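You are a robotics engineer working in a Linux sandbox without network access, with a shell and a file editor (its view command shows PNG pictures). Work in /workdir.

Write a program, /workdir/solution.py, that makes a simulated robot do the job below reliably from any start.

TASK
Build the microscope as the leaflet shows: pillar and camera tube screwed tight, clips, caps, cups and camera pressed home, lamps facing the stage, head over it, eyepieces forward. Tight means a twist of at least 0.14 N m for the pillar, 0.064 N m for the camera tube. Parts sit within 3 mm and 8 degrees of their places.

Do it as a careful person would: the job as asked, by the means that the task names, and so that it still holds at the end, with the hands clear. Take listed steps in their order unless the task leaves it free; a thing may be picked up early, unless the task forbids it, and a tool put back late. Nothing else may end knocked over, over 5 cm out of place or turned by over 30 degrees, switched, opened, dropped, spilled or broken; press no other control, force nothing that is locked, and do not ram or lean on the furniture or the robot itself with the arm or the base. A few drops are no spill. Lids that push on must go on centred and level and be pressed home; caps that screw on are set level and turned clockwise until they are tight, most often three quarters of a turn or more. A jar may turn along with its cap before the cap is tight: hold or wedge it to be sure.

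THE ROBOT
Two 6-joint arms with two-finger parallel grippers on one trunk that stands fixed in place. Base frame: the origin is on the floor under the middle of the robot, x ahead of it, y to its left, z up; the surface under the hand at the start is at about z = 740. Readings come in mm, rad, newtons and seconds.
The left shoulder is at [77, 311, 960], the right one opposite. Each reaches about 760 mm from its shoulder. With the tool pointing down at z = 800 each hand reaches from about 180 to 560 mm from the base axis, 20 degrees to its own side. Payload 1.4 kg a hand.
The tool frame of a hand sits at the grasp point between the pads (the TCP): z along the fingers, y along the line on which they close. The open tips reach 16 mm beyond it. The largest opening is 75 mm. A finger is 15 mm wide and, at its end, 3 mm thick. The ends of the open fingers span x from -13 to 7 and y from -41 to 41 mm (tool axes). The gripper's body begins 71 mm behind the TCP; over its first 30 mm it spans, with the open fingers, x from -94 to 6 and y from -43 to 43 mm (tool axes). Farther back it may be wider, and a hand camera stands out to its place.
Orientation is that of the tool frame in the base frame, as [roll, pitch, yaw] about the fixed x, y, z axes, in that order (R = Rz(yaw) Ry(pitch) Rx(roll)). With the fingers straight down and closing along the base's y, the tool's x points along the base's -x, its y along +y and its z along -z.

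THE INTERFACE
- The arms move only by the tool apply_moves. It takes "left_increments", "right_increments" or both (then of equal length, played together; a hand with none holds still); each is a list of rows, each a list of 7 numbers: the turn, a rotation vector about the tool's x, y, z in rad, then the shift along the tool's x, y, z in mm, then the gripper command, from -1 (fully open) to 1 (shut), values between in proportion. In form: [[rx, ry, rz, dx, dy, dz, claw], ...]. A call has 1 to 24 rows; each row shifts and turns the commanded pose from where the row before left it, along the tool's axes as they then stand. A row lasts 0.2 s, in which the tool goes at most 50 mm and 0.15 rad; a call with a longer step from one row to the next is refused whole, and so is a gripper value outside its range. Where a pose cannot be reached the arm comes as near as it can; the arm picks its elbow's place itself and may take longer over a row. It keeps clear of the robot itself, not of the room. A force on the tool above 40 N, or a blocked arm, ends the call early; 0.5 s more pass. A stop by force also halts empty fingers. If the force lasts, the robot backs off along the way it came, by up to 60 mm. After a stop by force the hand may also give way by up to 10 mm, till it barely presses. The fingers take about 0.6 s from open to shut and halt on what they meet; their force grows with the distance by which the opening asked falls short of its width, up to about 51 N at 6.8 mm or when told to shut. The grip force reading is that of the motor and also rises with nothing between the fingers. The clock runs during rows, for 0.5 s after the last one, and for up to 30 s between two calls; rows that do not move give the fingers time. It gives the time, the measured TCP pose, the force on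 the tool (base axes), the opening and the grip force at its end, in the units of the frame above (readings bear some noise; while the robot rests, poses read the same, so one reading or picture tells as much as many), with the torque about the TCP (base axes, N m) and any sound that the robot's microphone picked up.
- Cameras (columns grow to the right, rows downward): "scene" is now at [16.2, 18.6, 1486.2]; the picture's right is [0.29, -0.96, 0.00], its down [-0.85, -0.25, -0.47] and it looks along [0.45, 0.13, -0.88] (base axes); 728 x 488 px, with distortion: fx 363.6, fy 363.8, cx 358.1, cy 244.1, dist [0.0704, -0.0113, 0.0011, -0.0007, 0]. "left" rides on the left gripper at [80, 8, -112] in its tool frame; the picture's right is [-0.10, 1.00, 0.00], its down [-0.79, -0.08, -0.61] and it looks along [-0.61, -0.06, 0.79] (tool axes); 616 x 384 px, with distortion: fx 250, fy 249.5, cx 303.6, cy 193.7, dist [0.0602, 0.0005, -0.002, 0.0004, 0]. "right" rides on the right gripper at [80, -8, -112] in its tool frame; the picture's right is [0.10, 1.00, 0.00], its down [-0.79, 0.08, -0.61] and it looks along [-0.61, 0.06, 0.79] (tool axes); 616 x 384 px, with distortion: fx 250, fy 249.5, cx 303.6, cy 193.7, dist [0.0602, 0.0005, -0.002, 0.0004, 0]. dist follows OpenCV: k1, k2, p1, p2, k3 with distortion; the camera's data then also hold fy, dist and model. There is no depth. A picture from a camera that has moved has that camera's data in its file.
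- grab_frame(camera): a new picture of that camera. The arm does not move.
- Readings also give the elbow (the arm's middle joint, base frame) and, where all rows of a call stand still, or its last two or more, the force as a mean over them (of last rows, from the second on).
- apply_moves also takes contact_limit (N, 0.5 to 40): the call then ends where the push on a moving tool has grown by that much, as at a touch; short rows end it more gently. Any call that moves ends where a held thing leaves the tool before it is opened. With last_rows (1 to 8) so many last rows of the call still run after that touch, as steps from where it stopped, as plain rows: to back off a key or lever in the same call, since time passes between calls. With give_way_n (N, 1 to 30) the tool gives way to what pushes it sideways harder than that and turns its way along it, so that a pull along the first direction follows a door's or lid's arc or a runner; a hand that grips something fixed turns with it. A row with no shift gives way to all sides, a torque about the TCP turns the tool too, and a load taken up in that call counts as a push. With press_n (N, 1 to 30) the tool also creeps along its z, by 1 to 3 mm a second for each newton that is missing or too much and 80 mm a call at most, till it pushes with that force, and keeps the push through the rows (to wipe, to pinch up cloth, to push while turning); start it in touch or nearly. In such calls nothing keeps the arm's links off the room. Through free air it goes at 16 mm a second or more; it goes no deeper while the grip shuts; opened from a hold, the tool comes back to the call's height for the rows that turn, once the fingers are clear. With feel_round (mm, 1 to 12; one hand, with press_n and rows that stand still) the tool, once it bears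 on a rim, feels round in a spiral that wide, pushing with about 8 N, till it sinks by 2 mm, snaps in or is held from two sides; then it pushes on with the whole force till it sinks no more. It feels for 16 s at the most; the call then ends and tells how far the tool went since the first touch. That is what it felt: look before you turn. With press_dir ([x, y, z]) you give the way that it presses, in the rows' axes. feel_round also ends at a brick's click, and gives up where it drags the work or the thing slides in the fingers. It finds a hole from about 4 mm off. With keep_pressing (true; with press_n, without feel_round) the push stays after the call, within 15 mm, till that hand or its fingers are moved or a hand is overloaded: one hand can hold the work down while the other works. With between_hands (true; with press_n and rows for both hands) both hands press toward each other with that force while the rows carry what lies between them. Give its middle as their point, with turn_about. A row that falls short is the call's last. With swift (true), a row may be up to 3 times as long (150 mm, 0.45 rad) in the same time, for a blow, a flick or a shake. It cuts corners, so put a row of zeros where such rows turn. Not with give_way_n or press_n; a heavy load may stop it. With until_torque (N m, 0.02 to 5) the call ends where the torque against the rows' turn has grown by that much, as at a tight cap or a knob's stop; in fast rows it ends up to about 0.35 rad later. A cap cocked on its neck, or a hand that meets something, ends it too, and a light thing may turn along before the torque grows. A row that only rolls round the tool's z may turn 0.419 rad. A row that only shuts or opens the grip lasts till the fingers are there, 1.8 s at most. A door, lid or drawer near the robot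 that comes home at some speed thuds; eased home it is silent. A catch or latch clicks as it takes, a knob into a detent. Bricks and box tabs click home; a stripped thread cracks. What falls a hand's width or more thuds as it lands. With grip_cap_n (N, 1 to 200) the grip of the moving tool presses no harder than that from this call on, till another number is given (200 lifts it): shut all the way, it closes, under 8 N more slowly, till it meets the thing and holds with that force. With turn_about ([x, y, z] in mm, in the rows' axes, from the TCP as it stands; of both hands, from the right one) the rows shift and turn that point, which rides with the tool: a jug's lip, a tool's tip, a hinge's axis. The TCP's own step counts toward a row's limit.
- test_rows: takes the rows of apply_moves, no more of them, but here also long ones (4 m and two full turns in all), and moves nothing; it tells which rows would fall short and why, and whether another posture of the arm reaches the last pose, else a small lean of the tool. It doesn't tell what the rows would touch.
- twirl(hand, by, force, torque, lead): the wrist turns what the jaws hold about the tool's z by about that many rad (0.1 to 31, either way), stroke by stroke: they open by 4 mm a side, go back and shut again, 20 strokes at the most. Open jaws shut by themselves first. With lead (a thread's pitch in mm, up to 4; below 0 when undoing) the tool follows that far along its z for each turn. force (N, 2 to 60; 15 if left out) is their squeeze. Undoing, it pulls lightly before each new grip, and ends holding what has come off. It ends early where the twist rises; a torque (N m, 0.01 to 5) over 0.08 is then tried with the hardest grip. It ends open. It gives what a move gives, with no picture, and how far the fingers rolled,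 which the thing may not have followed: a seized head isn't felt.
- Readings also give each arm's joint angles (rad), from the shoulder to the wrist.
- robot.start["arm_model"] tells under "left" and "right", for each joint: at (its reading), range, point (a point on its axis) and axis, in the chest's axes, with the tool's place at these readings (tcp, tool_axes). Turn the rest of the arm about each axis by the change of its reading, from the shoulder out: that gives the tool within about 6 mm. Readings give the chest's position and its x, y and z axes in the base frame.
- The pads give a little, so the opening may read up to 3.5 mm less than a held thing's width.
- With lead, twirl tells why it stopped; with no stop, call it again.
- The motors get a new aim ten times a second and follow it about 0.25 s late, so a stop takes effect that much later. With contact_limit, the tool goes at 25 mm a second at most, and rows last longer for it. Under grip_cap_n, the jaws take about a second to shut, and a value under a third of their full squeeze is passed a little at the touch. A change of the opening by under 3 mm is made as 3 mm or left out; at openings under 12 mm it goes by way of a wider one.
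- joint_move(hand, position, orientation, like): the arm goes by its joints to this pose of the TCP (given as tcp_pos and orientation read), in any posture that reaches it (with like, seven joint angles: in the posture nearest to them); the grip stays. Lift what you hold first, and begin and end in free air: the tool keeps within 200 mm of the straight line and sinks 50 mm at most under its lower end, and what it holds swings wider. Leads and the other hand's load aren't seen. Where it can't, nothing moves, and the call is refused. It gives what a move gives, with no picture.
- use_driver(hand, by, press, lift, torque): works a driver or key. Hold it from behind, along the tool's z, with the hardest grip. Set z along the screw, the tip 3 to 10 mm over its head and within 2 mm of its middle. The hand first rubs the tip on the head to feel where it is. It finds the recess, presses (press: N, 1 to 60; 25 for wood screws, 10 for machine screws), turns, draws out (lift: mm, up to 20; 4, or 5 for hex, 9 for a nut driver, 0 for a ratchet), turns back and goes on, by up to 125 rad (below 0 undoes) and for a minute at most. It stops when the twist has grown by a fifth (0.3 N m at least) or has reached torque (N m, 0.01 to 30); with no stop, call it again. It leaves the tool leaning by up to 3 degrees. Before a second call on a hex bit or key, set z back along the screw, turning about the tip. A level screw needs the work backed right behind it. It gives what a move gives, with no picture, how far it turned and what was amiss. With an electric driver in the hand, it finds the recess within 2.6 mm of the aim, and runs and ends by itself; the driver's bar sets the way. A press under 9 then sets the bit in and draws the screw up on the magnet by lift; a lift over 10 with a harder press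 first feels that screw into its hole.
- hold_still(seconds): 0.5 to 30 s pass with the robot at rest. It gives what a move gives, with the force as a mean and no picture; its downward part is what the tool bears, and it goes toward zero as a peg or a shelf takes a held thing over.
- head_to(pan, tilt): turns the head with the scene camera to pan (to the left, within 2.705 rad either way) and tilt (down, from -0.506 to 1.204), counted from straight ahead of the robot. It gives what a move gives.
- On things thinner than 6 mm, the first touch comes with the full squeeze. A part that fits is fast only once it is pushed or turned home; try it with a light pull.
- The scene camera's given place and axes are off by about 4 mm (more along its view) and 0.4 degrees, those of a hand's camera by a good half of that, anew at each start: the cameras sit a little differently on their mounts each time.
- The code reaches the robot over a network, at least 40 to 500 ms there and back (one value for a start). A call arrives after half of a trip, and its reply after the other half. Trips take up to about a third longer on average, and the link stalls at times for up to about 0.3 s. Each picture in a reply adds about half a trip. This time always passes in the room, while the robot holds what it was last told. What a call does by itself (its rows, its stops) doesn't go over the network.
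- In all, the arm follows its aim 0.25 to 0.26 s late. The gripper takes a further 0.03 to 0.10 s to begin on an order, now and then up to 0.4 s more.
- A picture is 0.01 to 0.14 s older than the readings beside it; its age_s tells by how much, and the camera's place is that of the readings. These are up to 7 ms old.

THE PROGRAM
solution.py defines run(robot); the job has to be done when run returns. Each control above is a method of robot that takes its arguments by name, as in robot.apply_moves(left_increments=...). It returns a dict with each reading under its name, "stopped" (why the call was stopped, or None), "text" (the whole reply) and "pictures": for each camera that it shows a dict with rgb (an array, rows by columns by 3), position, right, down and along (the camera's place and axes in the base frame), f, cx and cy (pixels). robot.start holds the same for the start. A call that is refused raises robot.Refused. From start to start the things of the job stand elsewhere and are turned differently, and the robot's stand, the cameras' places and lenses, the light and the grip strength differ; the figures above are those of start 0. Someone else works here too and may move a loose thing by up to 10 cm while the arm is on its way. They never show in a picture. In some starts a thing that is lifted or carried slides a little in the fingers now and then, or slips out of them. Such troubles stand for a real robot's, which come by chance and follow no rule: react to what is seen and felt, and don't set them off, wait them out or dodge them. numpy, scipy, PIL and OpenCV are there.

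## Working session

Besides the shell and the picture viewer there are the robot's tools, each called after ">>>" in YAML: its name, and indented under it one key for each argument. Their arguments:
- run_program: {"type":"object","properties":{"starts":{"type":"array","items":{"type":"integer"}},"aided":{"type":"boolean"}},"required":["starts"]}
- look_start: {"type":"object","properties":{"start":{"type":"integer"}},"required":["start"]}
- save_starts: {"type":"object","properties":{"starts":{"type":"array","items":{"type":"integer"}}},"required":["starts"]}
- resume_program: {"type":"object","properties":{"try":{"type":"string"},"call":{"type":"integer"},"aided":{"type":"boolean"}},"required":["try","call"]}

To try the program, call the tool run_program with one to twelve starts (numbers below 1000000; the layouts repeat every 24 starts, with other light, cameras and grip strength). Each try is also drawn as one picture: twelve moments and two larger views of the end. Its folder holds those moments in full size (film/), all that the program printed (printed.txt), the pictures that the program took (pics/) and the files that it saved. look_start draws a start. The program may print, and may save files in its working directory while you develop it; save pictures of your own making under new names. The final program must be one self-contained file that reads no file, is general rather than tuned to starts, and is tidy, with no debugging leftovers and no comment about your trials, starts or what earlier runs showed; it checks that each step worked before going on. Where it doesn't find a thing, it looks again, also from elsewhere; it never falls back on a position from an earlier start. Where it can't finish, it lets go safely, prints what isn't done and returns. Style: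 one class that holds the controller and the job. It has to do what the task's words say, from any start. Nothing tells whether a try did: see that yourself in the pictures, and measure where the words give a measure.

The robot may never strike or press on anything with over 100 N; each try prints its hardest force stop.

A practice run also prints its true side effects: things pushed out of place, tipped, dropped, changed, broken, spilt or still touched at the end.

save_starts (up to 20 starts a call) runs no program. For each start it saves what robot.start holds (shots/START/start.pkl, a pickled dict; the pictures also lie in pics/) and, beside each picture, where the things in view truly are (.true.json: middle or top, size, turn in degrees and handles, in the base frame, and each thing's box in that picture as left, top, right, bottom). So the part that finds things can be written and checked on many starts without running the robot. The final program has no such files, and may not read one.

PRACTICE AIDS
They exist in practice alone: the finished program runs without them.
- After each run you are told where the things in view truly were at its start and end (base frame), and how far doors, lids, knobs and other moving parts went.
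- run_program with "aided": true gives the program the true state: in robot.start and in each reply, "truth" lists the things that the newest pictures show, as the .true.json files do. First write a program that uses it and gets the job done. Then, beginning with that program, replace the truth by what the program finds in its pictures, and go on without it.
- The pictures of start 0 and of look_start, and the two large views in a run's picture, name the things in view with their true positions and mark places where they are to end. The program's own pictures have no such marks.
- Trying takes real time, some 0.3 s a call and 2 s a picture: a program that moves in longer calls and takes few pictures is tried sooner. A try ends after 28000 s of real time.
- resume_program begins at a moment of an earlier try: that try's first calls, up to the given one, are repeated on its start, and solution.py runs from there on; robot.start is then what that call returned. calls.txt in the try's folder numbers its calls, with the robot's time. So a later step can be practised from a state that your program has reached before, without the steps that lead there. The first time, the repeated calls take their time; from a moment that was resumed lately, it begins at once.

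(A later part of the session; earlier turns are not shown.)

>>> resume_program:
  try: "019_start0"
  call: 155
  aided: true

```text
start 0: the program ran to its end; ended at 938 s after 367 calls; force stops 0; side effects: none; picture: runs/021_start0/film.png
truly, at the start (base frame, mm): microscope base middle [455.0, 130.0, 760.0], turned -91.0 degrees; blue filter middle [314.0, 537.0, 755.0], turned -90.0 degrees; stage plate middle [314.0, 457.0, 756.0], turned -90.0 degrees; spot lamp middle [461.0, 598.0, 748.0], turned 132.0 degrees; spot lamp middle [235.0, 143.0, 748.0], turned -15.0 degrees; spacer sleeve middle [605.0, 297.0, 775.0], turned -25.0 degrees; focus arm middle [490.0, 438.0, 763.0], turned -2.0 degrees; microscope head middle [485.0, -49.0, 809.0], turned 69.0 degrees; eyepiece middle [302.0, 34.0, 763.0], turned 71.0 degrees; eyepiece middle [384.0, -10.0, 763.0], turned -113.0 degrees; stage clip middle [406.0, 409.0, 745.0], turned 124.0 degrees; stage clip middle [226.0, 595.0, 745.0], turned 94.0 degrees; pillar middle [528.0, -152.0, 824.0], turned -92.0 degrees; pillar cap middle [332.0, -241.0, 748.0], turned 20.0 degrees; camera tube middle [488.0, -306.0, 755.0], turned -148.0 degrees; microscope camera middle [364.0, -180.0, 758.0], turned 8.0 degrees
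truly, at the end (base frame, mm): microscope base middle [455.0, 131.0, 760.0], turned -91.0 degrees; stage plate middle [425.0, 132.0, 761.0], turned 130.0 degrees; spot lamp middle [473.0, 50.0, 787.0], turned -12.0 degrees; spacer sleeve middle [605.0, 297.0, 775.0], turned -25.0 degrees; microscope head middle [485.0, -49.0, 809.0], turned 69.0 degrees; eyepiece middle [302.0, 34.0, 763.0], turned 71.0 degrees; eyepiece middle [384.0, -10.0, 763.0], turned -113.0 degrees; stage clip middle [460.0, 168.0, 764.0], turned -161.0 degrees; stage clip middle [449.0, 109.0, 766.0], turned -91.0 degrees; pillar middle [530.0, 130.0, 855.0], turned -91.0 degrees; pillar cap middle [332.0, -241.0, 748.0], turned 20.0 degrees; camera tube middle [488.0, -306.0, 755.0], turned -148.0 degrees; microscope camera middle [364.0, -180.0, 758.0], turned 8.0 degrees; eye cup middle [426.0, -227.0, 747.0], turned 99.0 degrees; eye cup middle [274.0, -254.0, 747.0], turned 151.0 degrees; grey parts board middle [520.0, -81.0, 761.0], turned -92.0 degrees
```

```bash
cd /workdir && ls -d runs/* | tail -1; cat $(ls -d runs/* | tail -1)/log.txt | cut -c1-150 | grep -v "look far\|look near\|width"
```

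```text
runs/021_start0
155 plan clip 9.20 ((left 15.12) (left 59.99))
164 grasp miss [-0.6 -0.5 -0.2|0.2 0.5 0.0]
167 look lifted 0.69 ~[ 1.   2.5 -1.8] tilt 88/91
170 look held 0.65 ~[-1.5 -2.6 -1.6] tilt 90/92
173 down [0.6 -0.4 -0.8|0.2 -0.0 -0.4]
176 look left 0.56 ~[-1.7  0.1 -0.2] tilt 91/90
176 plan clip 5.39 ((left 59.99))
183 grasp miss [-0.6 2.1 -2.7|-0.1 0.1 0.5]
186 SLID 0.11 0.69 [0.2 3.3 -0.8|-0.6 -0.1 0.1]
186 look lifted 0.70 ~[-0.5 -0.  -4.2] tilt 90/89
189 watch ((0.67 0.84)) [ 0.12  1.68 22.65] sd [1.48 0.44 0.31] ~[3.  0.9 0.3] tilt 1/1
193 NEW cup
194 watch ((0.65 0.83) (0.64 0.82)) [-0.98 -1.19 14.09] sd [0.54 0.3  0.28] ~[ 0.7  0.6 -0.2] tilt 0/2
194 in hand [1.4 -0.9 2.2|-0.2 -0.5 -5.2]
197 poised [0. 0.] [0.6 -0.5 0.8|0.3 0.1 0.1]
201 dipped 8 [1.16 2.5  7.79]
202 push 3 [0.12 3.76 9.08] [-0.7 -0.1  3.3]
203 push 0 [1.37 3.01 8.47] [ 0.   0.5 -0.8]
208 poised [1.4 0. ] [-0.1 0.3 -0.7|0.1 0.4 0.1]
212 dipped 8 [2.08 1.71 7.86]
213 push 3 [2.6  2.01 8.7 ] [-0.4  0.2  3.3]
214 push 0 [1.77 1.41 7.64] [ 1.1 -1.5 -2.4]
225 poised [0.7  1.21] [-0.3 0.5 -0.7|-0.4 0.0 -0.4]
229 dipped 8 [1.75 3.2  7.5 ]
230 push 3 [2.12 2.19 8.58] [ 0.6 -0.4  3.1]
231 push 0 [1.7  2.27 8.03] [ 0.1  0.1 -0.9]
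233 poised [-0.7   1.21] [0.1 -0.3 -0.1|-0.2 0.4 -0.1]
237 dipped 8 [-1.2   2.31  7.26]
238 push 3 [-0.63  2.7   8.39] [-0.4 -0.3  2.5]
239 push 0 [-0.74  2.56  8.12] [-0.9 -0.1 -1.4]
253 poised [-1.4  0. ] [-0.1 -1.1 0.6|-0.4 -0.5 -0.3]
257 dipped 8 [-1.8   2.64  7.85]
258 push 3 [-1.06  2.54  9.28] [ 2.4 -0.7  1.6]
259 push 0 [-1.4   1.42  8.41] [ 1.6 -0.2 -1.5]
272 poised [-0.7  -1.21] [-0.1 -0.1 -0.4|-0.3 -0.2 0.0]
274 dipped 8 [-1.52 -2.59  4.96]
275 push 3 [ 0.39 -1.49  3.48] [ 1.1 -0.8  2. ]
277 watch ((0.59 0.83) (0.71 0.79)) [ 0.47 -2.4   3.16] sd [0.51 0.28 0.28] ~[-0.5  0.5 -0.1] tilt 0/2
280 push 6.00 [ 0.15 -1.97  1.06] [-1.   0.5  6. ]
281 push 9.00 [ 0.2  -1.27  1.82] [-2.3  0.5 10.5]
282 push 12.00 [-0.55 -0.83  2.26] [-5.2 -0.3 13.7]
   SOUND 283 heard: snap
283 push 15.00 [-0.42 -1.09  0.77] [-5.9 -0.1 16.9]
284 push 0.00 [-1.16 -1.95 -1.77] [-6.2  0.7  2.8]
285 SLID 0.61 0.69 [3.7 0.5 0.3|0.4 0.1 0.2]
285 watch ((0.72 0.75)) [-1.07  4.61 -0.11] sd [1.75 0.39 0.37] ~[ 5.7  0.9 -0.3] tilt 1/0
288 watch ((0.73 0.82)) [-0.34  0.98 -0.95] sd [1.26 0.49 0.41] ~[ 1.6  0.  -0. ] tilt 1/0
288 tilt 1.48 yaw -73.61
288 == SAVED clip cpu 8
288 plan clip 10.23 ((left 60.00))
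292 MOVED lamp
295 TROUBLE something has moved
295 plan clip 10.65 ((left 60.00))
304 grasp miss [0.1 -1.0 -3.1|-0.5 -0.6 0.3]
307 SLID 0.08 0.73 [-5.0 1.6 -0.0|0.1 0.9 -0.4]
307 look lifted 0.73 ~[-2.1  2.2 -0.2] tilt 91/89
310 watch ((0.71 0.80)) [-1.79 -1.3  22.28] sd [0.47 1.33 0.33] ~[-0.6 -2.5 -0.2] tilt 3/2
315 watch ((0.70 0.85) (0.75 0.67)) [-1.49 -1.06 15.35] sd [0.29 0.47 0.27] ~[-0.  -0.6 -0.1] tilt 1/5
315 in hand [3.4 -0.5 0.5|-0.2 0.9 -2.1]
321 poised [0. 0.] [-0.3 -0.2 -0.5|-0.3 0.1 0.0]
322 dipped 8 [-0.35 -0.76  5.  ]
323 push 3 [-0.06 -1.6   1.11] [-2.9 -1.7  2.1]
325 watch ((0.61 0.84) (0.72 0.68)) [ 0.85 -0.77  0.93] sd [0.31 0.45 0.27] ~[-1.3 -2.  -0.2] tilt 1/4
328 push 6.00 [ 1.15 -1.    1.08] [-2.  -1.5  6.5]
329 push 9.00 [ 1.96 -1.57  1.39] [-2.6 -1.6  8.7]
330 push 12.00 [ 2.76 -1.44  2.15] [ 1.2 -1.3 11.2]
   SOUND 331 heard: snap
331 push 15.00 [ 2.45 -1.38  1.46] [ 0.3 -3.4 10.7]
332 push 0.00 [-0.28 -0.58 -0.93] [ 0.8 -0.7 -0.6]
333 SLID 0.51 0.77 [0.1 0.4 -0.1|-15.1 4.5 0.1]
333 watch ((0.82 0.63)) [ 1.47 -0.72 -0.83] sd [0.68 1.74 0.38] ~[ 0.4  1.6 -1.1] tilt 15/1
334 TROUBLE the left arm cannot reach
334 plan clip 1.47 ((left 22.50))
350 grasp miss [-1.2 0.4 -2.0|0.5 -0.2 0.1]
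   SOUND 352 heard: pop
353 look lifted 0.50 ~[ 0.1  0.4 -0.6] tilt 11/1
356 watch ((0.78 0.83)) [-1.96  0.5  21.35] sd [0.29 0.74 0.5 ] ~[-0.4 -1.1 -1. ] tilt 3/10
361 watch ((0.30 0.82) (0.65 0.82)) [-0.39 -0.66 14.25] sd [0.28 0.71 0.53] ~[-0.6 -1.3 -1. ] tilt 1/7
361 in hand [-2.0 0.1 2.2|-0.7 -0.7 -0.9]
371 poised [0. 0.] [-0.1 -0.0 -1.0|-0.4 0.2 -0.2]
372 dipped 8 [-0.29  0.09  3.83]
373 push 3 [ 0.54 -0.76  0.29] [-0.8 -0.8  2.8]
374 SLID 0.31 0.58 [2.8 1.7 1.3|-4.3 2.7 -0.9]
375 watch ((0.58 0.83) (0.42 0.82)) [0.95 1.25 0.96] sd [0.32 0.64 0.42] ~[ 1.1  0.4 -0.3] tilt 6/6
378 push 6.00 [0.31 1.95 0.28] [ 2.2 -0.8  8. ]
379 push 0.00 [0.31 2.32 0.17] [-1.4  1.7  1.9]
380 watch ((0.51 0.82)) [0.7  1.79 0.47] sd [0.29 0.63 0.46] ~[ 0.9 -0.3  0.4] tilt 1/2
383 watch ((0.52 0.83)) [0.37 0.25 1.39] sd [0.45 1.04 1.12] ~[-0.8 -0.6  0.1] tilt 1/0
383 tilt 0.85 yaw 1.55
383 == SAVED clip cpu 26
383 plan lamp 7.21 ((left 60.01))
393 grasp miss [0.3 0.2 0.5|-0.4 0.5 -0.1]
396 look lifted 0.73 ~[1.3 4.5 0.7] tilt 88/89
399 watch ((0.78 0.77)) [ 1.53  1.77 27.82] sd [0.59 0.56 0.74] ~[-0.6 -1.3 -1.3] tilt 0/2
404 watch ((0.70 0.83) (0.78 0.77)) [-1.16 -0.84 18.85] sd [0.43 0.47 0.36] ~[-0.6  0.1  0. ] tilt 2/2
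404 in hand [1.2 -1.4 -1.8|2.6 -0.4 1.8]
416 poised [0. 0.] [-1.6 -2.3 0.2|-0.1 0.8 -0.1]
420 dipped 11 [-0.09  0.16  8.03]
421 push 3 [-0.37  1.41  3.19] [ 1.3 -2.   0.2]
423 watch ((0.73 0.82) (0.79 0.78)) [-0.32  0.26  1.42] sd [0.4  0.42 0.34] ~[-1.2  0.4 -0.8] tilt 1/1
426 push 5.00 [-0.91  0.12 -0.35] [-1.  -1.4  5.3]
427 push 5.00 [-0.62  0.27 -0.53] [-0.6 -1.9  5.7]
428 push 0.00 [-0.54 -0.47 -1.88] [-1.4 -0.4  1.3]
429 watch ((0.79 0.76)) [ 0.02 -0.23 -1.12] sd [0.43 0.46 0.39] ~[-1.1  0.1 -1.2] tilt 0/0
432 watch ((0.80 0.77)) [ 1.24 -0.85 -0.37] sd [0.52 0.79 0.99] ~[-0.3 -0.8 -1.2] tilt 4/3
432 tilt 3.53 yaw -44.56
432 == SAVED lamp cpu 29
432 plan lamp 5.77 ((left 59.99))
438 grasp miss [-0.2 -2.3 -6.0|0.0 -0.3 0.1]
439 TROUBLE something is in the way at the lamp
439 plan lamp 5.77 ((left 59.99))
448 grasp miss [1.0 2.0 -1.8|1.1 -0.0 0.1]
451 look lifted 0.72 ~[-1.7  0.2 -3.2] tilt 91/94
454 watch ((0.77 0.83)) [ 4.5  -1.29 22.55] sd [0.81 0.31 0.27] ~[ 3.3 -1.  -0.6] tilt 2/3
458 watch ((0.28 0.85) (0.81 0.82)) [ 1.45  0.92 19.95] sd [0.76 0.3  0.27] ~[ 4.1 -0.7 -0.2] tilt 0/1
458 in hand [-3.1 0.0 -3.2|0.2 -3.9 -0.7]
464 poised [0. 0.] [-0.4 0.3 -0.5|-0.2 -0.2 -0.3]
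467 dipped 11 [-0.38  1.37  8.53]
468 push 3 [-1.5   1.42  7.45] [0.9 0.  2.8]
470 watch ((0.55 0.84) (0.81 0.80)) [-1.02  0.93  7.01] sd [0.53 0.28 0.26] ~[ 1.7 -1.  -0.1] tilt 1/1
472 push 5.00 [1.68 2.07 5.18] [ 3.3 -1.3  0.4]
473 push 5.00 [0.76 1.49 3.21] [ 3.8 -1.1  2.1]
474 push 0.00 [1.17 1.32 1.98] [ 1.8  0.6 -0.9]
475 watch ((0.78 None)) [0.12 0.81 1.93] sd [0.59 0.33 0.31] ~[ 0.8 -1.5 -1.1] tilt 0/1
478 watch ((0.79 0.79)) [ 0.46 -0.37 -0.47] sd [1.52 0.54 0.38] ~[-0.4  0.  -1.4] tilt 4/4
478 tilt 3.96 yaw 128.85
478 == SAVED lamp cpu 33
478 plan pillar 0.98 ((left 67.49))
489 grasp miss [-1.2 0.3 -0.1|0.1 -0.1 -0.1]
492 look lifted 0.78 ~[ 1.5 -1.6  2.2] tilt 0/0
494 watch ((0.68 None)) [-0.89  1.24 32.42] sd [1.4  0.53 0.88] ~[2.7 1.  0.9] tilt 0/1
499 watch ((0.68 0.84) (0.66 None)) [-2.11 -2.4  16.41] sd [0.66 0.45 0.46] ~[ 0.2  0.5 -0.1] tilt 1/0
499 in hand [0.0 2.5 0.5|-0.4 -0.6 0.0]
507 poised [0. 0.] [0.8 -0.2 2.3|0.4 0.3 0.3]
509 dipped 13 [-1.3  -0.36  9.13]
510 push 3 [-0.16  0.81  8.18] [-1.2  0.6  2.8]
512 watch ((0.67 0.83) (0.67 None)) [-0.22  0.62  8.38] sd [0.63 0.45 0.44] ~[ 0.5  0.1 -0.1] tilt 0/0
515 slid [-0.28  3.02  8.27]
516 push 5.00 [0.07 2.5  8.34] [-4.6  1.4  4.4]
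517 push 5.00 [0.3  2.97 8.77] [-3.9  0.6  4.8]
518 push 0.00 [0.04 2.18 7.94] [-1.8  0.  -0.4]
519 watch ((0.72 None)) [-0.15  2.76  8.19] sd [0.76 0.43 0.49] ~[ 1.7 -0.1 -0.3] tilt 1/0
522 watch ((0.63 None)) [-0.62  2.44  2.77] sd [2.15 0.52 0.81] ~[ 1.4  0.3 -5.8] tilt 1/0
522 tilt 0.83 yaw -0.05
522 == SAVED pillar cpu 36
```

```bash
cd /workdir; ls; wc -l src/*.py dev/*.py
```

```text
bak
dev
pics
runs
shots
solution.py
src
start0
tmp
    99 src/a_geometry.py
   175 src/b_shapes.py
    95 src/c_parts.py
   186 src/d_picture.py
   130 src/e_kinematics.py
   214 src/f_belief.py
   129 src/g_grips.py
   260 src/h_space.py
   214 src/k_control.py
    56 src/l_seeing.py
   215 src/m_job.py
    34 dev/ba.py
     1 dev/cfg.py
    19 dev/crops.py
    71 dev/ctl.py
    56 dev/geo.py
    82 dev/harness.py
    73 dev/lib.py
    58 dev/models.py
    14 dev/mont.py
    21 dev/show.py
    20 dev/sol_mech.py
     4 dev/sub.py
    74 dev/survey_run.py
    13 dev/t1.py
    10 dev/t10.py
    24 dev/t11.py
    30 dev/t12.py
     7 dev/t13.py
    10 dev/t14.py
    14 dev/t15.py
    24 dev/t16.py
    22 dev/t17.py
    31 dev/t18.py
     5 dev/t19.py
    12 dev/t2.py
    15 dev/t20.py
    18 dev/t21.py
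    11 dev/t22.py
    10 dev/t23.py
     3 dev/t24.py
    10 dev/t25.py
     5 dev/t26.py
    14 dev/t27.py
     8 dev/t28.py
    17 dev/t29.py
    30 dev/t3.py
     4 dev/t30.py
    26 dev/t4.py
    21 dev/t5.py
     9 dev/t6.py
    27 dev/t7.py
    26 dev/t8.py
    24 dev/t9.py
    11 dev/v.py
  2791 total
```

```bash
cd /workdir; cat src/a_*.py src/b_*.py src/c_*.py
```

```text
import math

import cv2
import numpy as np
from scipy.sparse.csgraph import dijkstra
from scipy.spatial import ConvexHull
from scipy.spatial.distance import cdist
from scipy.spatial.transform import Rotation

X, Y, Z = np.eye(3)
DEG = math.pi / 180


# ---------------------------------------------------------------- rigid motions (mm, rad)

def unit(v):
    v = np.asarray(v, float)
    return v / np.maximum(np.linalg.norm(v, axis=-1, keepdims=True), 1e-12)


def cross(a, b):
    a, b = np.asarray(a), np.asarray(b)
    return a[..., [1, 2, 0]] * b[..., [2, 0, 1]] - a[..., [2, 0, 1]] * b[..., [1, 2, 0]]


def rot(vector):
    return cv2.Rodrigues(np.array(vector, float))[0]


def rotvec(matrix):
    r = matrix[:3, :3]
    v = np.array([r[2, 1] - r[1, 2], r[0, 2] - r[2, 0], r[1, 0] - r[0, 1]]) / 2
    sine, cosine = math.sqrt(v @ v), (r[0, 0] + r[1, 1] + r[2, 2] - 1) / 2
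    if cosine < -0.99:
        return Rotation.from_matrix(r).as_rotvec()
    return v * (math.atan2(sine, cosine) / sine) if sine > 1e-12 else v


def frame(place=(0, 0, 0), axes=None):
    pose = np.eye(4)
    pose[:3, 3] = place
    if axes is not None:
        pose[:3, :3] = axes
    return pose


def inverse(pose):
    return frame(-pose[:3, :3].T @ pose[:3, 3], pose[:3, :3].T)


def apply(pose, points):
    return np.asarray(points, float) @ pose[:3, :3].T + pose[:3, 3]


def shifted(pose, by):
    return frame(pose[:3, 3] + by, pose[:3, :3])


def turned(pose, vector, about):
    r = rot(vector)
    return frame(about + r @ (pose[:3, 3] - about), r @ pose[:3, :3])


def nudged(pose, step):
    """The pose shifted by step[:3] and turned in place by step[3:], both in the outer frame's axes."""
    return frame(pose[:3, 3] + step[:3], rot(step[3:]) @ pose[:3, :3])


def difference(pose, other):
    """The step that nudges other onto pose."""
    return np.concatenate([pose[:3, 3] - other[:3, 3], rotvec(pose[:3, :3] @ other[:3, :3].T)])


def lever(arm):
    """Maps a step at one point to the same motion at a point that lies by arm from it."""
    m = np.eye(6)
    m[:3, 3:] = [[0, arm[2], -arm[1]], [-arm[2], 0, arm[0]], [arm[1], -arm[0], 0]]
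    return m


def swing(a, b):
    """The shortest turn from direction a to direction b, as a rotation vector."""
    axis = cross(unit(a), unit(b))
    return unit(axis) * math.atan2(np.linalg.norm(axis), unit(a) @ unit(b))


def angle(a, b):
    return math.acos(min(1.0, max(-1.0, unit(a) @ unit(b))))


def square(axes):
    u, _, v = np.linalg.svd(axes)
    return u @ v


def wrap(a):
    return (a + math.pi) % (2 * math.pi) - math.pi


# ---------------------------------------------------------------- shapes made of turned and flat-sided pieces

MAT, WHITE, BLACK, METAL, BLUE, TRAY, CREAM, HAND, NOTHING = range(9)
COLOURS = np.array([[100, 148, 122], [210, 212, 206], [48, 49, 50], [160, 165, 162], [45, 92, 175],
                    [88, 90, 100], [215, 220, 180], [52, 55, 54], [130, 140, 135]], float)


def lathe(profile, at=(0, 0, 0), axis=Z):
    """A turned piece: (radius, height, material up to the next point) round its section."""
    return "lathe", np.array(profile, float), np.array(at, float), unit(axis)


def rod(start, end, radius, material):
    length = np.linalg.norm(np.subtract(end, start))
    section = [(0, 0), (radius, 0), (radius, length), (0, length)]
    return lathe([(r, z, material) for r, z in section], start, np.subtract(end, start))


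def solid(corners, material, rounding=0.0):
    return "solid", np.array(corners, float), material, rounding


def block(low, high, material, rounding=0.0, pose=None):
    corners = [(x, y, z) for x in (low[0] + rounding, high[0] - rounding) for y in (low[1] + rounding, high[1] - rounding)
               for z in (low[2] + rounding, high[2] - rounding)]
    return solid(corners if pose is None else apply(pose, corners), material, rounding)


class Shape:
    """Gives a thing's outlines as seen from any point, what rays meet on it and how far points are from it."""

    def __init__(self, *pieces, bores=(), spacing=2.5):
        self.bores = bores
        self.lathes = [piece[1:] for piece in pieces if piece[0] == "lathe"]
        self.templates = {}
        cones, self.solids, rims, flanks, ridges, cloud = [], [], [], [], [], []
        for piece in pieces:
            if piece[0] == "lathe":
                self._add_lathe(*piece[1:], spacing, cones, rims, flanks, cloud)
            else:
                self._add_solid(*piece[1:], spacing, ridges, cloud)
        self.cones = np.array(cones).reshape(-1, 11)
        self.rims = np.concatenate(rims) if rims else np.zeros((0, 6))
        self.flanks = np.concatenate(flanks) if flanks else np.zeros((0, 8))
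        self.ridges = np.concatenate(ridges) if ridges else np.zeros((0, 13))
        self.cloud = np.concatenate(cloud)
        self.sparse = self.cloud[np.unique((self.cloud / 9).round(), axis=0, return_index=True)[1]]
        self.low, self.high = self.cloud.min(0), self.cloud.max(0)
        self.middle = (self.low + self.high) / 2
        hull = ConvexHull(self.cloud).equations
        self.hull = hull[:, :3], -hull[:, 3] - hull[:, :3] @ self.sparse.mean(0)
        self.radius = np.linalg.norm(self.cloud - self.middle, axis=1).max() + 1

    @staticmethod
    def _add_lathe(profile, at, axis, spacing, cones, rims, flanks, cloud):
        u = unit(cross(axis, X if abs(axis[0]) < 0.9 else Y))
        v = cross(axis, u)

        def ring(radius, height, step):
            a = np.linspace(0, 2 * math.pi, int(np.clip(2 * math.pi * radius / step, 12, 72)), endpoint=False)[:, None]
            return at + height * axis + radius * (np.cos(a) * u + np.sin(a) * v), np.cos(a) * v - np.sin(a) * u

        for radius, height, _ in profile:
            if radius > 0:
                rims.append(np.hstack(ring(radius, height, spacing)))
        for (r0, z0, material), (r1, z1, _) in zip(profile, profile[1:]):
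            cones.append([*at, *axis, r0, z0, r1, z1, material])
            for f in np.linspace(0, 1, int(math.hypot(r1 - r0, z1 - z0) / 6) + 2):
                cloud.append(ring(r0 + f * (r1 - r0), z0 + f * (z1 - z0), 6)[0])
            if abs(z1 - z0) > 1.4:
                count = max(1, int(abs(z1 - z0) / spacing))
                f = (np.arange(count)[:, None] + 0.5) / count
                flanks.append(np.hstack([at + (z0 + f * (z1 - z0)) * axis, np.tile(axis, (count, 1)),
                                         r0 + f * (r1 - r0), np.full((count, 1), (r1 - r0) / (z1 - z0))]))

    def _add_solid(self, corners, material, rounding, spacing, ridges, cloud):
        hull = ConvexHull(corners)
        planes = np.unique(hull.equations.round(5), axis=0)
        planes[:, 3] -= 0.7 * rounding
        self.solids.append((planes, material))
        found = []
        for i, near in enumerate(hull.neighbors):
            for j in near[near > i]:
                n0, n1 = hull.equations[i, :3], hull.equations[j, :3]
                if n0 @ n1 < 0.9999:
                    found.append((tuple(np.intersect1d(hull.simplices[i], hull.simplices[j])), n0, n1))
        for ends, n0, n1 in sorted(found, key=lambda edge: edge[0]):
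            a, b = corners[list(ends)]
            count = int(np.clip(np.linalg.norm(b - a) / spacing, 1, 48))
            points = a + (np.arange(count)[:, None] + 0.5) / count * (b - a)
            ridges.append(np.hstack([points, np.tile([*unit(b - a), *n0, *n1, rounding], (count, 1))]))
            cloud.append(np.vstack([a, points[::2], b]) + rounding * unit(n0 + n1))

    def outline(self, eye):
        """Points on the edges that an eye may see, their directions, and which of them exist for this eye."""
        middle, axis, radius, slope = self.flanks[:, :3], self.flanks[:, 3:6], self.flanks[:, 6:7], self.flanks[:, 7:8]
        up = ((eye - middle) * axis).sum(1, keepdims=True)
        out = eye - middle - up * axis
        cosine = (radius + slope * up) / np.maximum(np.linalg.norm(out, axis=1, keepdims=True), 1e-6)
        sine = np.sqrt(np.maximum(1 - cosine ** 2, 0))
        sides = [cosine * unit(out) + way * sine * cross(axis, unit(out)) for way in (1, -1)]
        point, along, n0, n1 = (self.ridges[:, i:i + 3] for i in (0, 3, 6, 9))
        normal = unit(cross(along, point - eye))
        normal *= np.sign((normal * (n0 + n1)).sum(1, keepdims=True))
        grazed = (((eye - point) * n0).sum(1) > 0) != (((eye - point) * n1).sum(1) > 0)
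        normal[~grazed] = unit(n0 + n1)[~grazed]
        points = [self.rims[:, :3], *(middle + radius * side for side in sides), point + self.ridges[:, 12:] * normal]
        directions = [self.rims[:, 3:], *(unit(axis + slope * side) for side in sides), along]
        exists = [np.ones(len(self.rims), bool), sine[:, 0] > 0, sine[:, 0] > 0, grazed | (self.ridges[:, 12] == 0)]
        return np.concatenate(points), np.concatenate(directions), np.concatenate(exists)

    def cast(self, eye, rays):
        """How far each unit ray from the eye goes to this shape, and the material it meets."""
        depth, material = np.full(len(rays), np.inf), np.full(len(rays), NOTHING)
        gap = self.middle - eye
        ahead = rays @ gap
        near = np.flatnonzero((gap @ gap - ahead ** 2 < self.radius ** 2) & (ahead > -self.radius))
        if not len(near):
            return depth, material
        rays, hits, kinds = rays[near], [], []
        with np.errstate(all="ignore"):
            if len(self.cones):
                start, axis = eye - self.cones[:, :3], self.cones[:, 3:6]
                r0, z0, r1, z1, kind = self.cones[:, 6:].T
                height, climb = (start * axis).sum(1), rays @ axis.T
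                a, b, c = 1 - climb ** 2, rays @ start.T - height * climb, (start ** 2).sum(1) - height ** 2
                flat = np.abs(z1 - z0) < 1e-2
                t = (z0[flat] - height[flat]) / climb[:, flat]
                off = (a[:, flat] * t + 2 * b[:, flat]) * t + c[flat]
                hits.append(np.where((t > 0) & ((off - r0[flat] ** 2) * (off - r1[flat] ** 2) <= 0), t, np.inf))
                kinds.append(kind[flat])
                r0, z0, r1, z1, height, climb = r0[~flat], z0[~flat], r1[~flat], z1[~flat], height[~flat], climb[:, ~flat]
                slope = (r1 - r0) / (z1 - z0)
                wide, widen = r0 + slope * (height - z0), slope * climb
                a, b, c = a[:, ~flat] - widen ** 2, b[:, ~flat] - wide * widen, c[~flat] - wide ** 2
                root = np.sqrt(b * b - a * c)
                for t in ((-b - root) / a, (-b + root) / a):
                    z = height + t * climb
                    hits.append(np.where((t > 0) & ((z - z0) * (z - z1) <= 0), t, np.inf))
                    kinds.append(kind[~flat])
            for planes, kind in self.solids:
                closing = rays @ planes[:, :3].T
                t = -(planes[:, :3] @ eye + planes[:, 3]) / closing
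                enter = np.where(closing < 0, t, -np.inf).max(1)
                met = (enter > 0) & (enter < np.where(closing >= 0, t, np.inf).min(1))
                for x, y, radius in self.bores:
                    met &= np.hypot(eye[0] + enter * rays[:, 0] - x, eye[1] + enter * rays[:, 1] - y) > radius
                hits.append(np.where(met, enter, np.inf)[:, None])
                kinds.append([kind])
        hits = np.hstack(hits)
        first = hits.argmin(1)
        depth[near] = hits[np.arange(len(near)), first]
        material[near] = np.concatenate(kinds)[first]
        return depth, material

    def distance(self, points):
        """The distance of points from the surface, below zero inside."""
        least = np.full(len(points), np.inf)
        for profile, at, axis in self.lathes:
            z = ((points - at) @ axis)[:, None]
            r = np.sqrt(np.maximum(((points - at) ** 2).sum(1, keepdims=True) - z * z, 0)) - profile[:-1, 0]
            z = z - profile[:-1, 1]
            dr, dz = np.diff(profile[:, :2], axis=0).T
            f = np.clip((r * dr + z * dz) / (dr * dr + dz * dz + 1e-9), 0, 1)
            inside = (((z >= 0) != (z >= dz)) & ((z * dr - r * dz) * dz > 0)).sum(1) % 2
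            least = np.minimum(least, np.sqrt(((r - f * dr) ** 2 + (z - f * dz) ** 2).min(1)) * (1 - 2 * inside))
        for planes, _ in self.solids:
            out = points @ planes[:, :3].T + planes[:, 3]
            out = np.linalg.norm(np.maximum(out, 0), axis=1) + np.minimum(out.max(1), 0)
            for x, y, radius in self.bores:
                out = np.maximum(out, radius - np.hypot(points[:, 0] - x, points[:, 1] - y))
            least = np.minimum(least, out)
        return least


# ---------------------------------------------------------------- the kit

DECK = 22.0
TUBE_AXIS = np.array([0, -math.sin(30 * DEG), math.cos(30 * DEG)])


def ring(inner, outer, height, material, at=(0, 0, 0)):
    return lathe([(r, z, material) for r, z in ((inner, 0), (outer, 0), (outer, height), (inner, height), (inner, 0))], at)


def socket(x, y, mouth, bore):
    section = [(0, 0), (mouth, 0), (mouth, DECK), (bore, DECK - 2), (bore, DECK - 10), (0, DECK - 10)]
    return lathe([(r, z, BLACK) for r, z in section], (x, y, 0))


def post(x, y, radius, bore, height):
    return lathe([(0, 0, TRAY), (radius, 0, TRAY), (radius, height, TRAY), (bore, height, TRAY), (bore, 6, TRAY),
                  (0, 6, TRAY)], (x, y, 0))


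SOCKETS = [(x, 10, 4.4, 2.2) for x in (-22, 22)] + [(x, 22, 6.4, 4.2) for x in (-64, 64)]
GOOSENECK = [(0, 0, 24.5), (0, -0.3, 45.6), (0, -6, 56.7), (0, -20.7, 61.1)]
SHAPES = {
    "base": Shape(
        block((-85, -110, 0), (85, 110, DECK), WHITE), *(socket(*s) for s in SOCKETS),
        lathe([(0, 0, WHITE), (30.3, 0, WHITE), (30.3, DECK, BLACK), (30.2, DECK - 3.5, BLACK), (20.1, DECK - 3.5, WHITE),
               (20.1, DECK - 6.5, WHITE), (13.8, DECK - 6.5, CREAM), (0, DECK - 6.5, CREAM)], (0, -30, 0)),
        lathe([(0, DECK, WHITE), (18, DECK, WHITE), (18, 28, WHITE), (4.2, 28, METAL), (4.2, 41, METAL), (0, 41, METAL)],
              (0, 75, 0)),
        bores=[s[:3] for s in SOCKETS] + [(0, -30, 30.2)]),
    "filter": Shape(rod((0, 0, 0), (0, 0, 3), 20, BLUE)),
    "plate": Shape(rod((0, 0, 0), (0, 0, 5), 30, BLACK)),
    "clip": Shape(
        lathe([(r, z, METAL) for r, z in ((0, -8), (1.2, -8), (1.9, -6.5), (1.9, 0), (5.5, 0), (5.5, 13.5), (4.5, 14.5),
                                          (0, 14.5))]),
        block((-4.2, -38.8, 2.2), (4.2, -4.5, 3.2), METAL), spacing=1.5),
    "lamp": Shape(
        lathe([(0, -11, METAL), (3, -11, METAL), (4, -9.5, METAL), (4, 0, BLACK), (7.3, 0, BLACK), (7.3, 20.5, BLACK),
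               (5.2, 24.5, BLACK), (0, 24.5, BLACK)]),
        *(rod(a, b, 2.4, METAL) for a, b in zip(GOOSENECK, GOOSENECK[1:])),
        lathe([(0, 0, BLACK), (4.8, 0, BLACK), (8.5, 6.4, BLACK), (8.5, 20.5, BLACK), (7.3, 20.5, CREAM), (0, 20.5, CREAM)],
              (0, -15.2, 59.7), (0, -math.cos(32 * DEG), -math.sin(32 * DEG))), spacing=2),
    "pillar": Shape(lathe([(r, z, METAL) for r, z in ((0, 13), (4.3, 13), (4.3, 0), (11, 0), (11, 148.8), (9, 150.8),
                                                      (7.2, 150.8), (7.2, 158), (0, 158))])),
    "sleeve": Shape(ring(11.5, 16, 70, BLACK)),
    "arm": Shape(
        ring(11.8, 22.2, 46, WHITE), ring(27, 34.2, 17.5, WHITE, (0, -105.5, 0)),
        block((-17, -58.5, 0), (17, -14, 46), WHITE, 1), block((-15, -76.5, 0), (15, -56, 17.6), WHITE, 1),
        *(lathe([(0, 17, BLACK), (14.35, 17, BLACK), (14.35, 31, BLACK), (13.3, 32, BLACK), (0, 32, BLACK)],
                (0, -39.4, 26.7), way * X) for way in (1, -1))),
    "cap": Shape(lathe([(r, z, BLACK) for r, z in ((0, 8), (7.3, 8), (7.3, 0), (13, 0), (13, 12.2), (11.1, 16), (0, 16))]),
                 spacing=2),
    "head": Shape(
        lathe([(0, -33, BLACK), (20.5, -33, BLACK), (25, -23, BLACK), (25, 0, WHITE), (32, 0, WHITE), (32, 6, WHITE),
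               (29.4, 11, BLACK), (29.4, 23, WHITE), (29.4, 27.4, WHITE), (0, 27.4, WHITE)]),
        block((-28, -26, 27.4), (28, 32, 61), WHITE, 3), block((-45, -56.5, 30), (45, -20.5, 56.5), WHITE, 3),
        lathe([(0, 61, METAL), (10, 61, METAL), (10, 67.5, METAL), (7.2, 67.5, BLACK), (0, 67.5, BLACK)], (0, 8, 0)),
        *(lathe([(r, z, BLACK) for r, z in ((0, -42), (15, -42), (15, 0), (12, 0), (12, -21), (0, -21))],
                (x, -56.4, 82.7), TUBE_AXIS) for x in (-28, 28))),
    "tube": Shape(lathe([(0, 10, BLACK), (10, 10, METAL), (10, 0, METAL), (15, 0, METAL), (15, 13.4, BLACK),
                         (15, 27.1, METAL), (15, 32.1, METAL), (14, 33.1, METAL), (10.2, 33.1, BLACK), (10.2, 39.3, BLACK),
                         (0, 39.3, BLACK)]), spacing=2),
    "camera": Shape(
        block((-19, -19, 6), (19, 19, 36), BLUE, 2.3), ring(10.4, 15, 6, BLACK), rod((0, 0, 35), (0, 0, 36.1), 9, BLACK),
        spacing=2),
    "eyepiece": Shape(lathe([(0, -19.5, METAL), (11.3, -19.5, METAL), (11.3, 0, BLACK), (14.5, 0, BLACK), (14.5, 23.3, BLACK),
                             (12.5, 23.3, BLACK), (12.5, 26.4, BLACK), (11.2, 27.9, BLACK), (10.2, 27.9, WHITE),
                             (7.1, 27.9, BLACK), (0, 27.9, BLACK)]), spacing=2),
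    "cup": Shape(lathe([(r, z, BLACK) for r, z in ((12.4, 0), (15.8, 0), (16.9, 13.5), (12.4, 13.5), (10, 6), (12.4, 5),
                                                   (12.4, 0))]), spacing=2),
    "wide tray": Shape(
        block((-120, -70, 0), (180, 70, 4.5), TRAY), rod((0, 0, 4.5), (0, 0, 14), 15, TRAY),
        rod((-80, 0, 4.5), (-80, 0, 14), 12, TRAY), post(71, 12, 7, 3, 19), post(116, 12, 7, 3, 19),
        post(159, 52, 9.5, 4.6, 21), post(159, -27, 9.5, 4.6, 21), spacing=4),
    "small tray": Shape(block((-170, -68, 0), (40, 52, 4.5), TRAY), ring(26, 32, 42, TRAY, (-100, 0, 0)), spacing=4),
    "leaflet": Shape(block((0, -218, 0), (4, 218, 308), WHITE, pose=frame(axes=rot(38 * DEG * Y))), spacing=10),
}
WEIGHTS = {"head": 0.35, "pillar": 0.15, "arm": 0.15}


def finger(way):
    cuts = [[(x, way * y, z) for x in (7.5, back) for y in (inner, outer)] for z, back, inner, outer in FINGER_SECTIONS]
    return Shape(solid(cuts[0] + cuts[1], HAND), solid(cuts[1] + cuts[2], HAND), solid(sum(cuts[2:], []), HAND), spacing=2)


FINGER_SECTIONS = [(16.2, -3, 0, 3), (-9, -24, 0.1, 6.8), (-36, -58, 2.3, 18.1), (-50, -93, 3.5, 24), (-68, -93, 4.5, 24)]
FINGERS = {way: finger(way) for way in (1, -1)}
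GRIPPER = Shape(block((-94, -52, -101), (6, 52, -71), NOTHING), block((-2, -64, -72), (9, 64, -59), NOTHING),
                rod((-44, 0, -100), (-44, 0, -200), 38, NOTHING), block((-10, -14, -140), (98, 14, -127), NOTHING), spacing=50)
LINKS = [Shape(rod((0, 0, -45), (0, 0, length + 45), 52, NOTHING), spacing=50) for length in (264, 252, 74)]
BENCH = Shape(block((0, -600, 0), (1100, -45, 25), NOTHING), block((450, -600, 0), (1100, -60, 120), NOTHING), spacing=50)
TRUNK = Shape(block((-200, -405, 815), (157, 405, 897), NOTHING), rod((0, 0, 897), (0, 0, 1400), 35, NOTHING),
              *(rod((60, y, 897), (60, y, 1000), 55, NOTHING) for y in (300, -300)), spacing=50)
```

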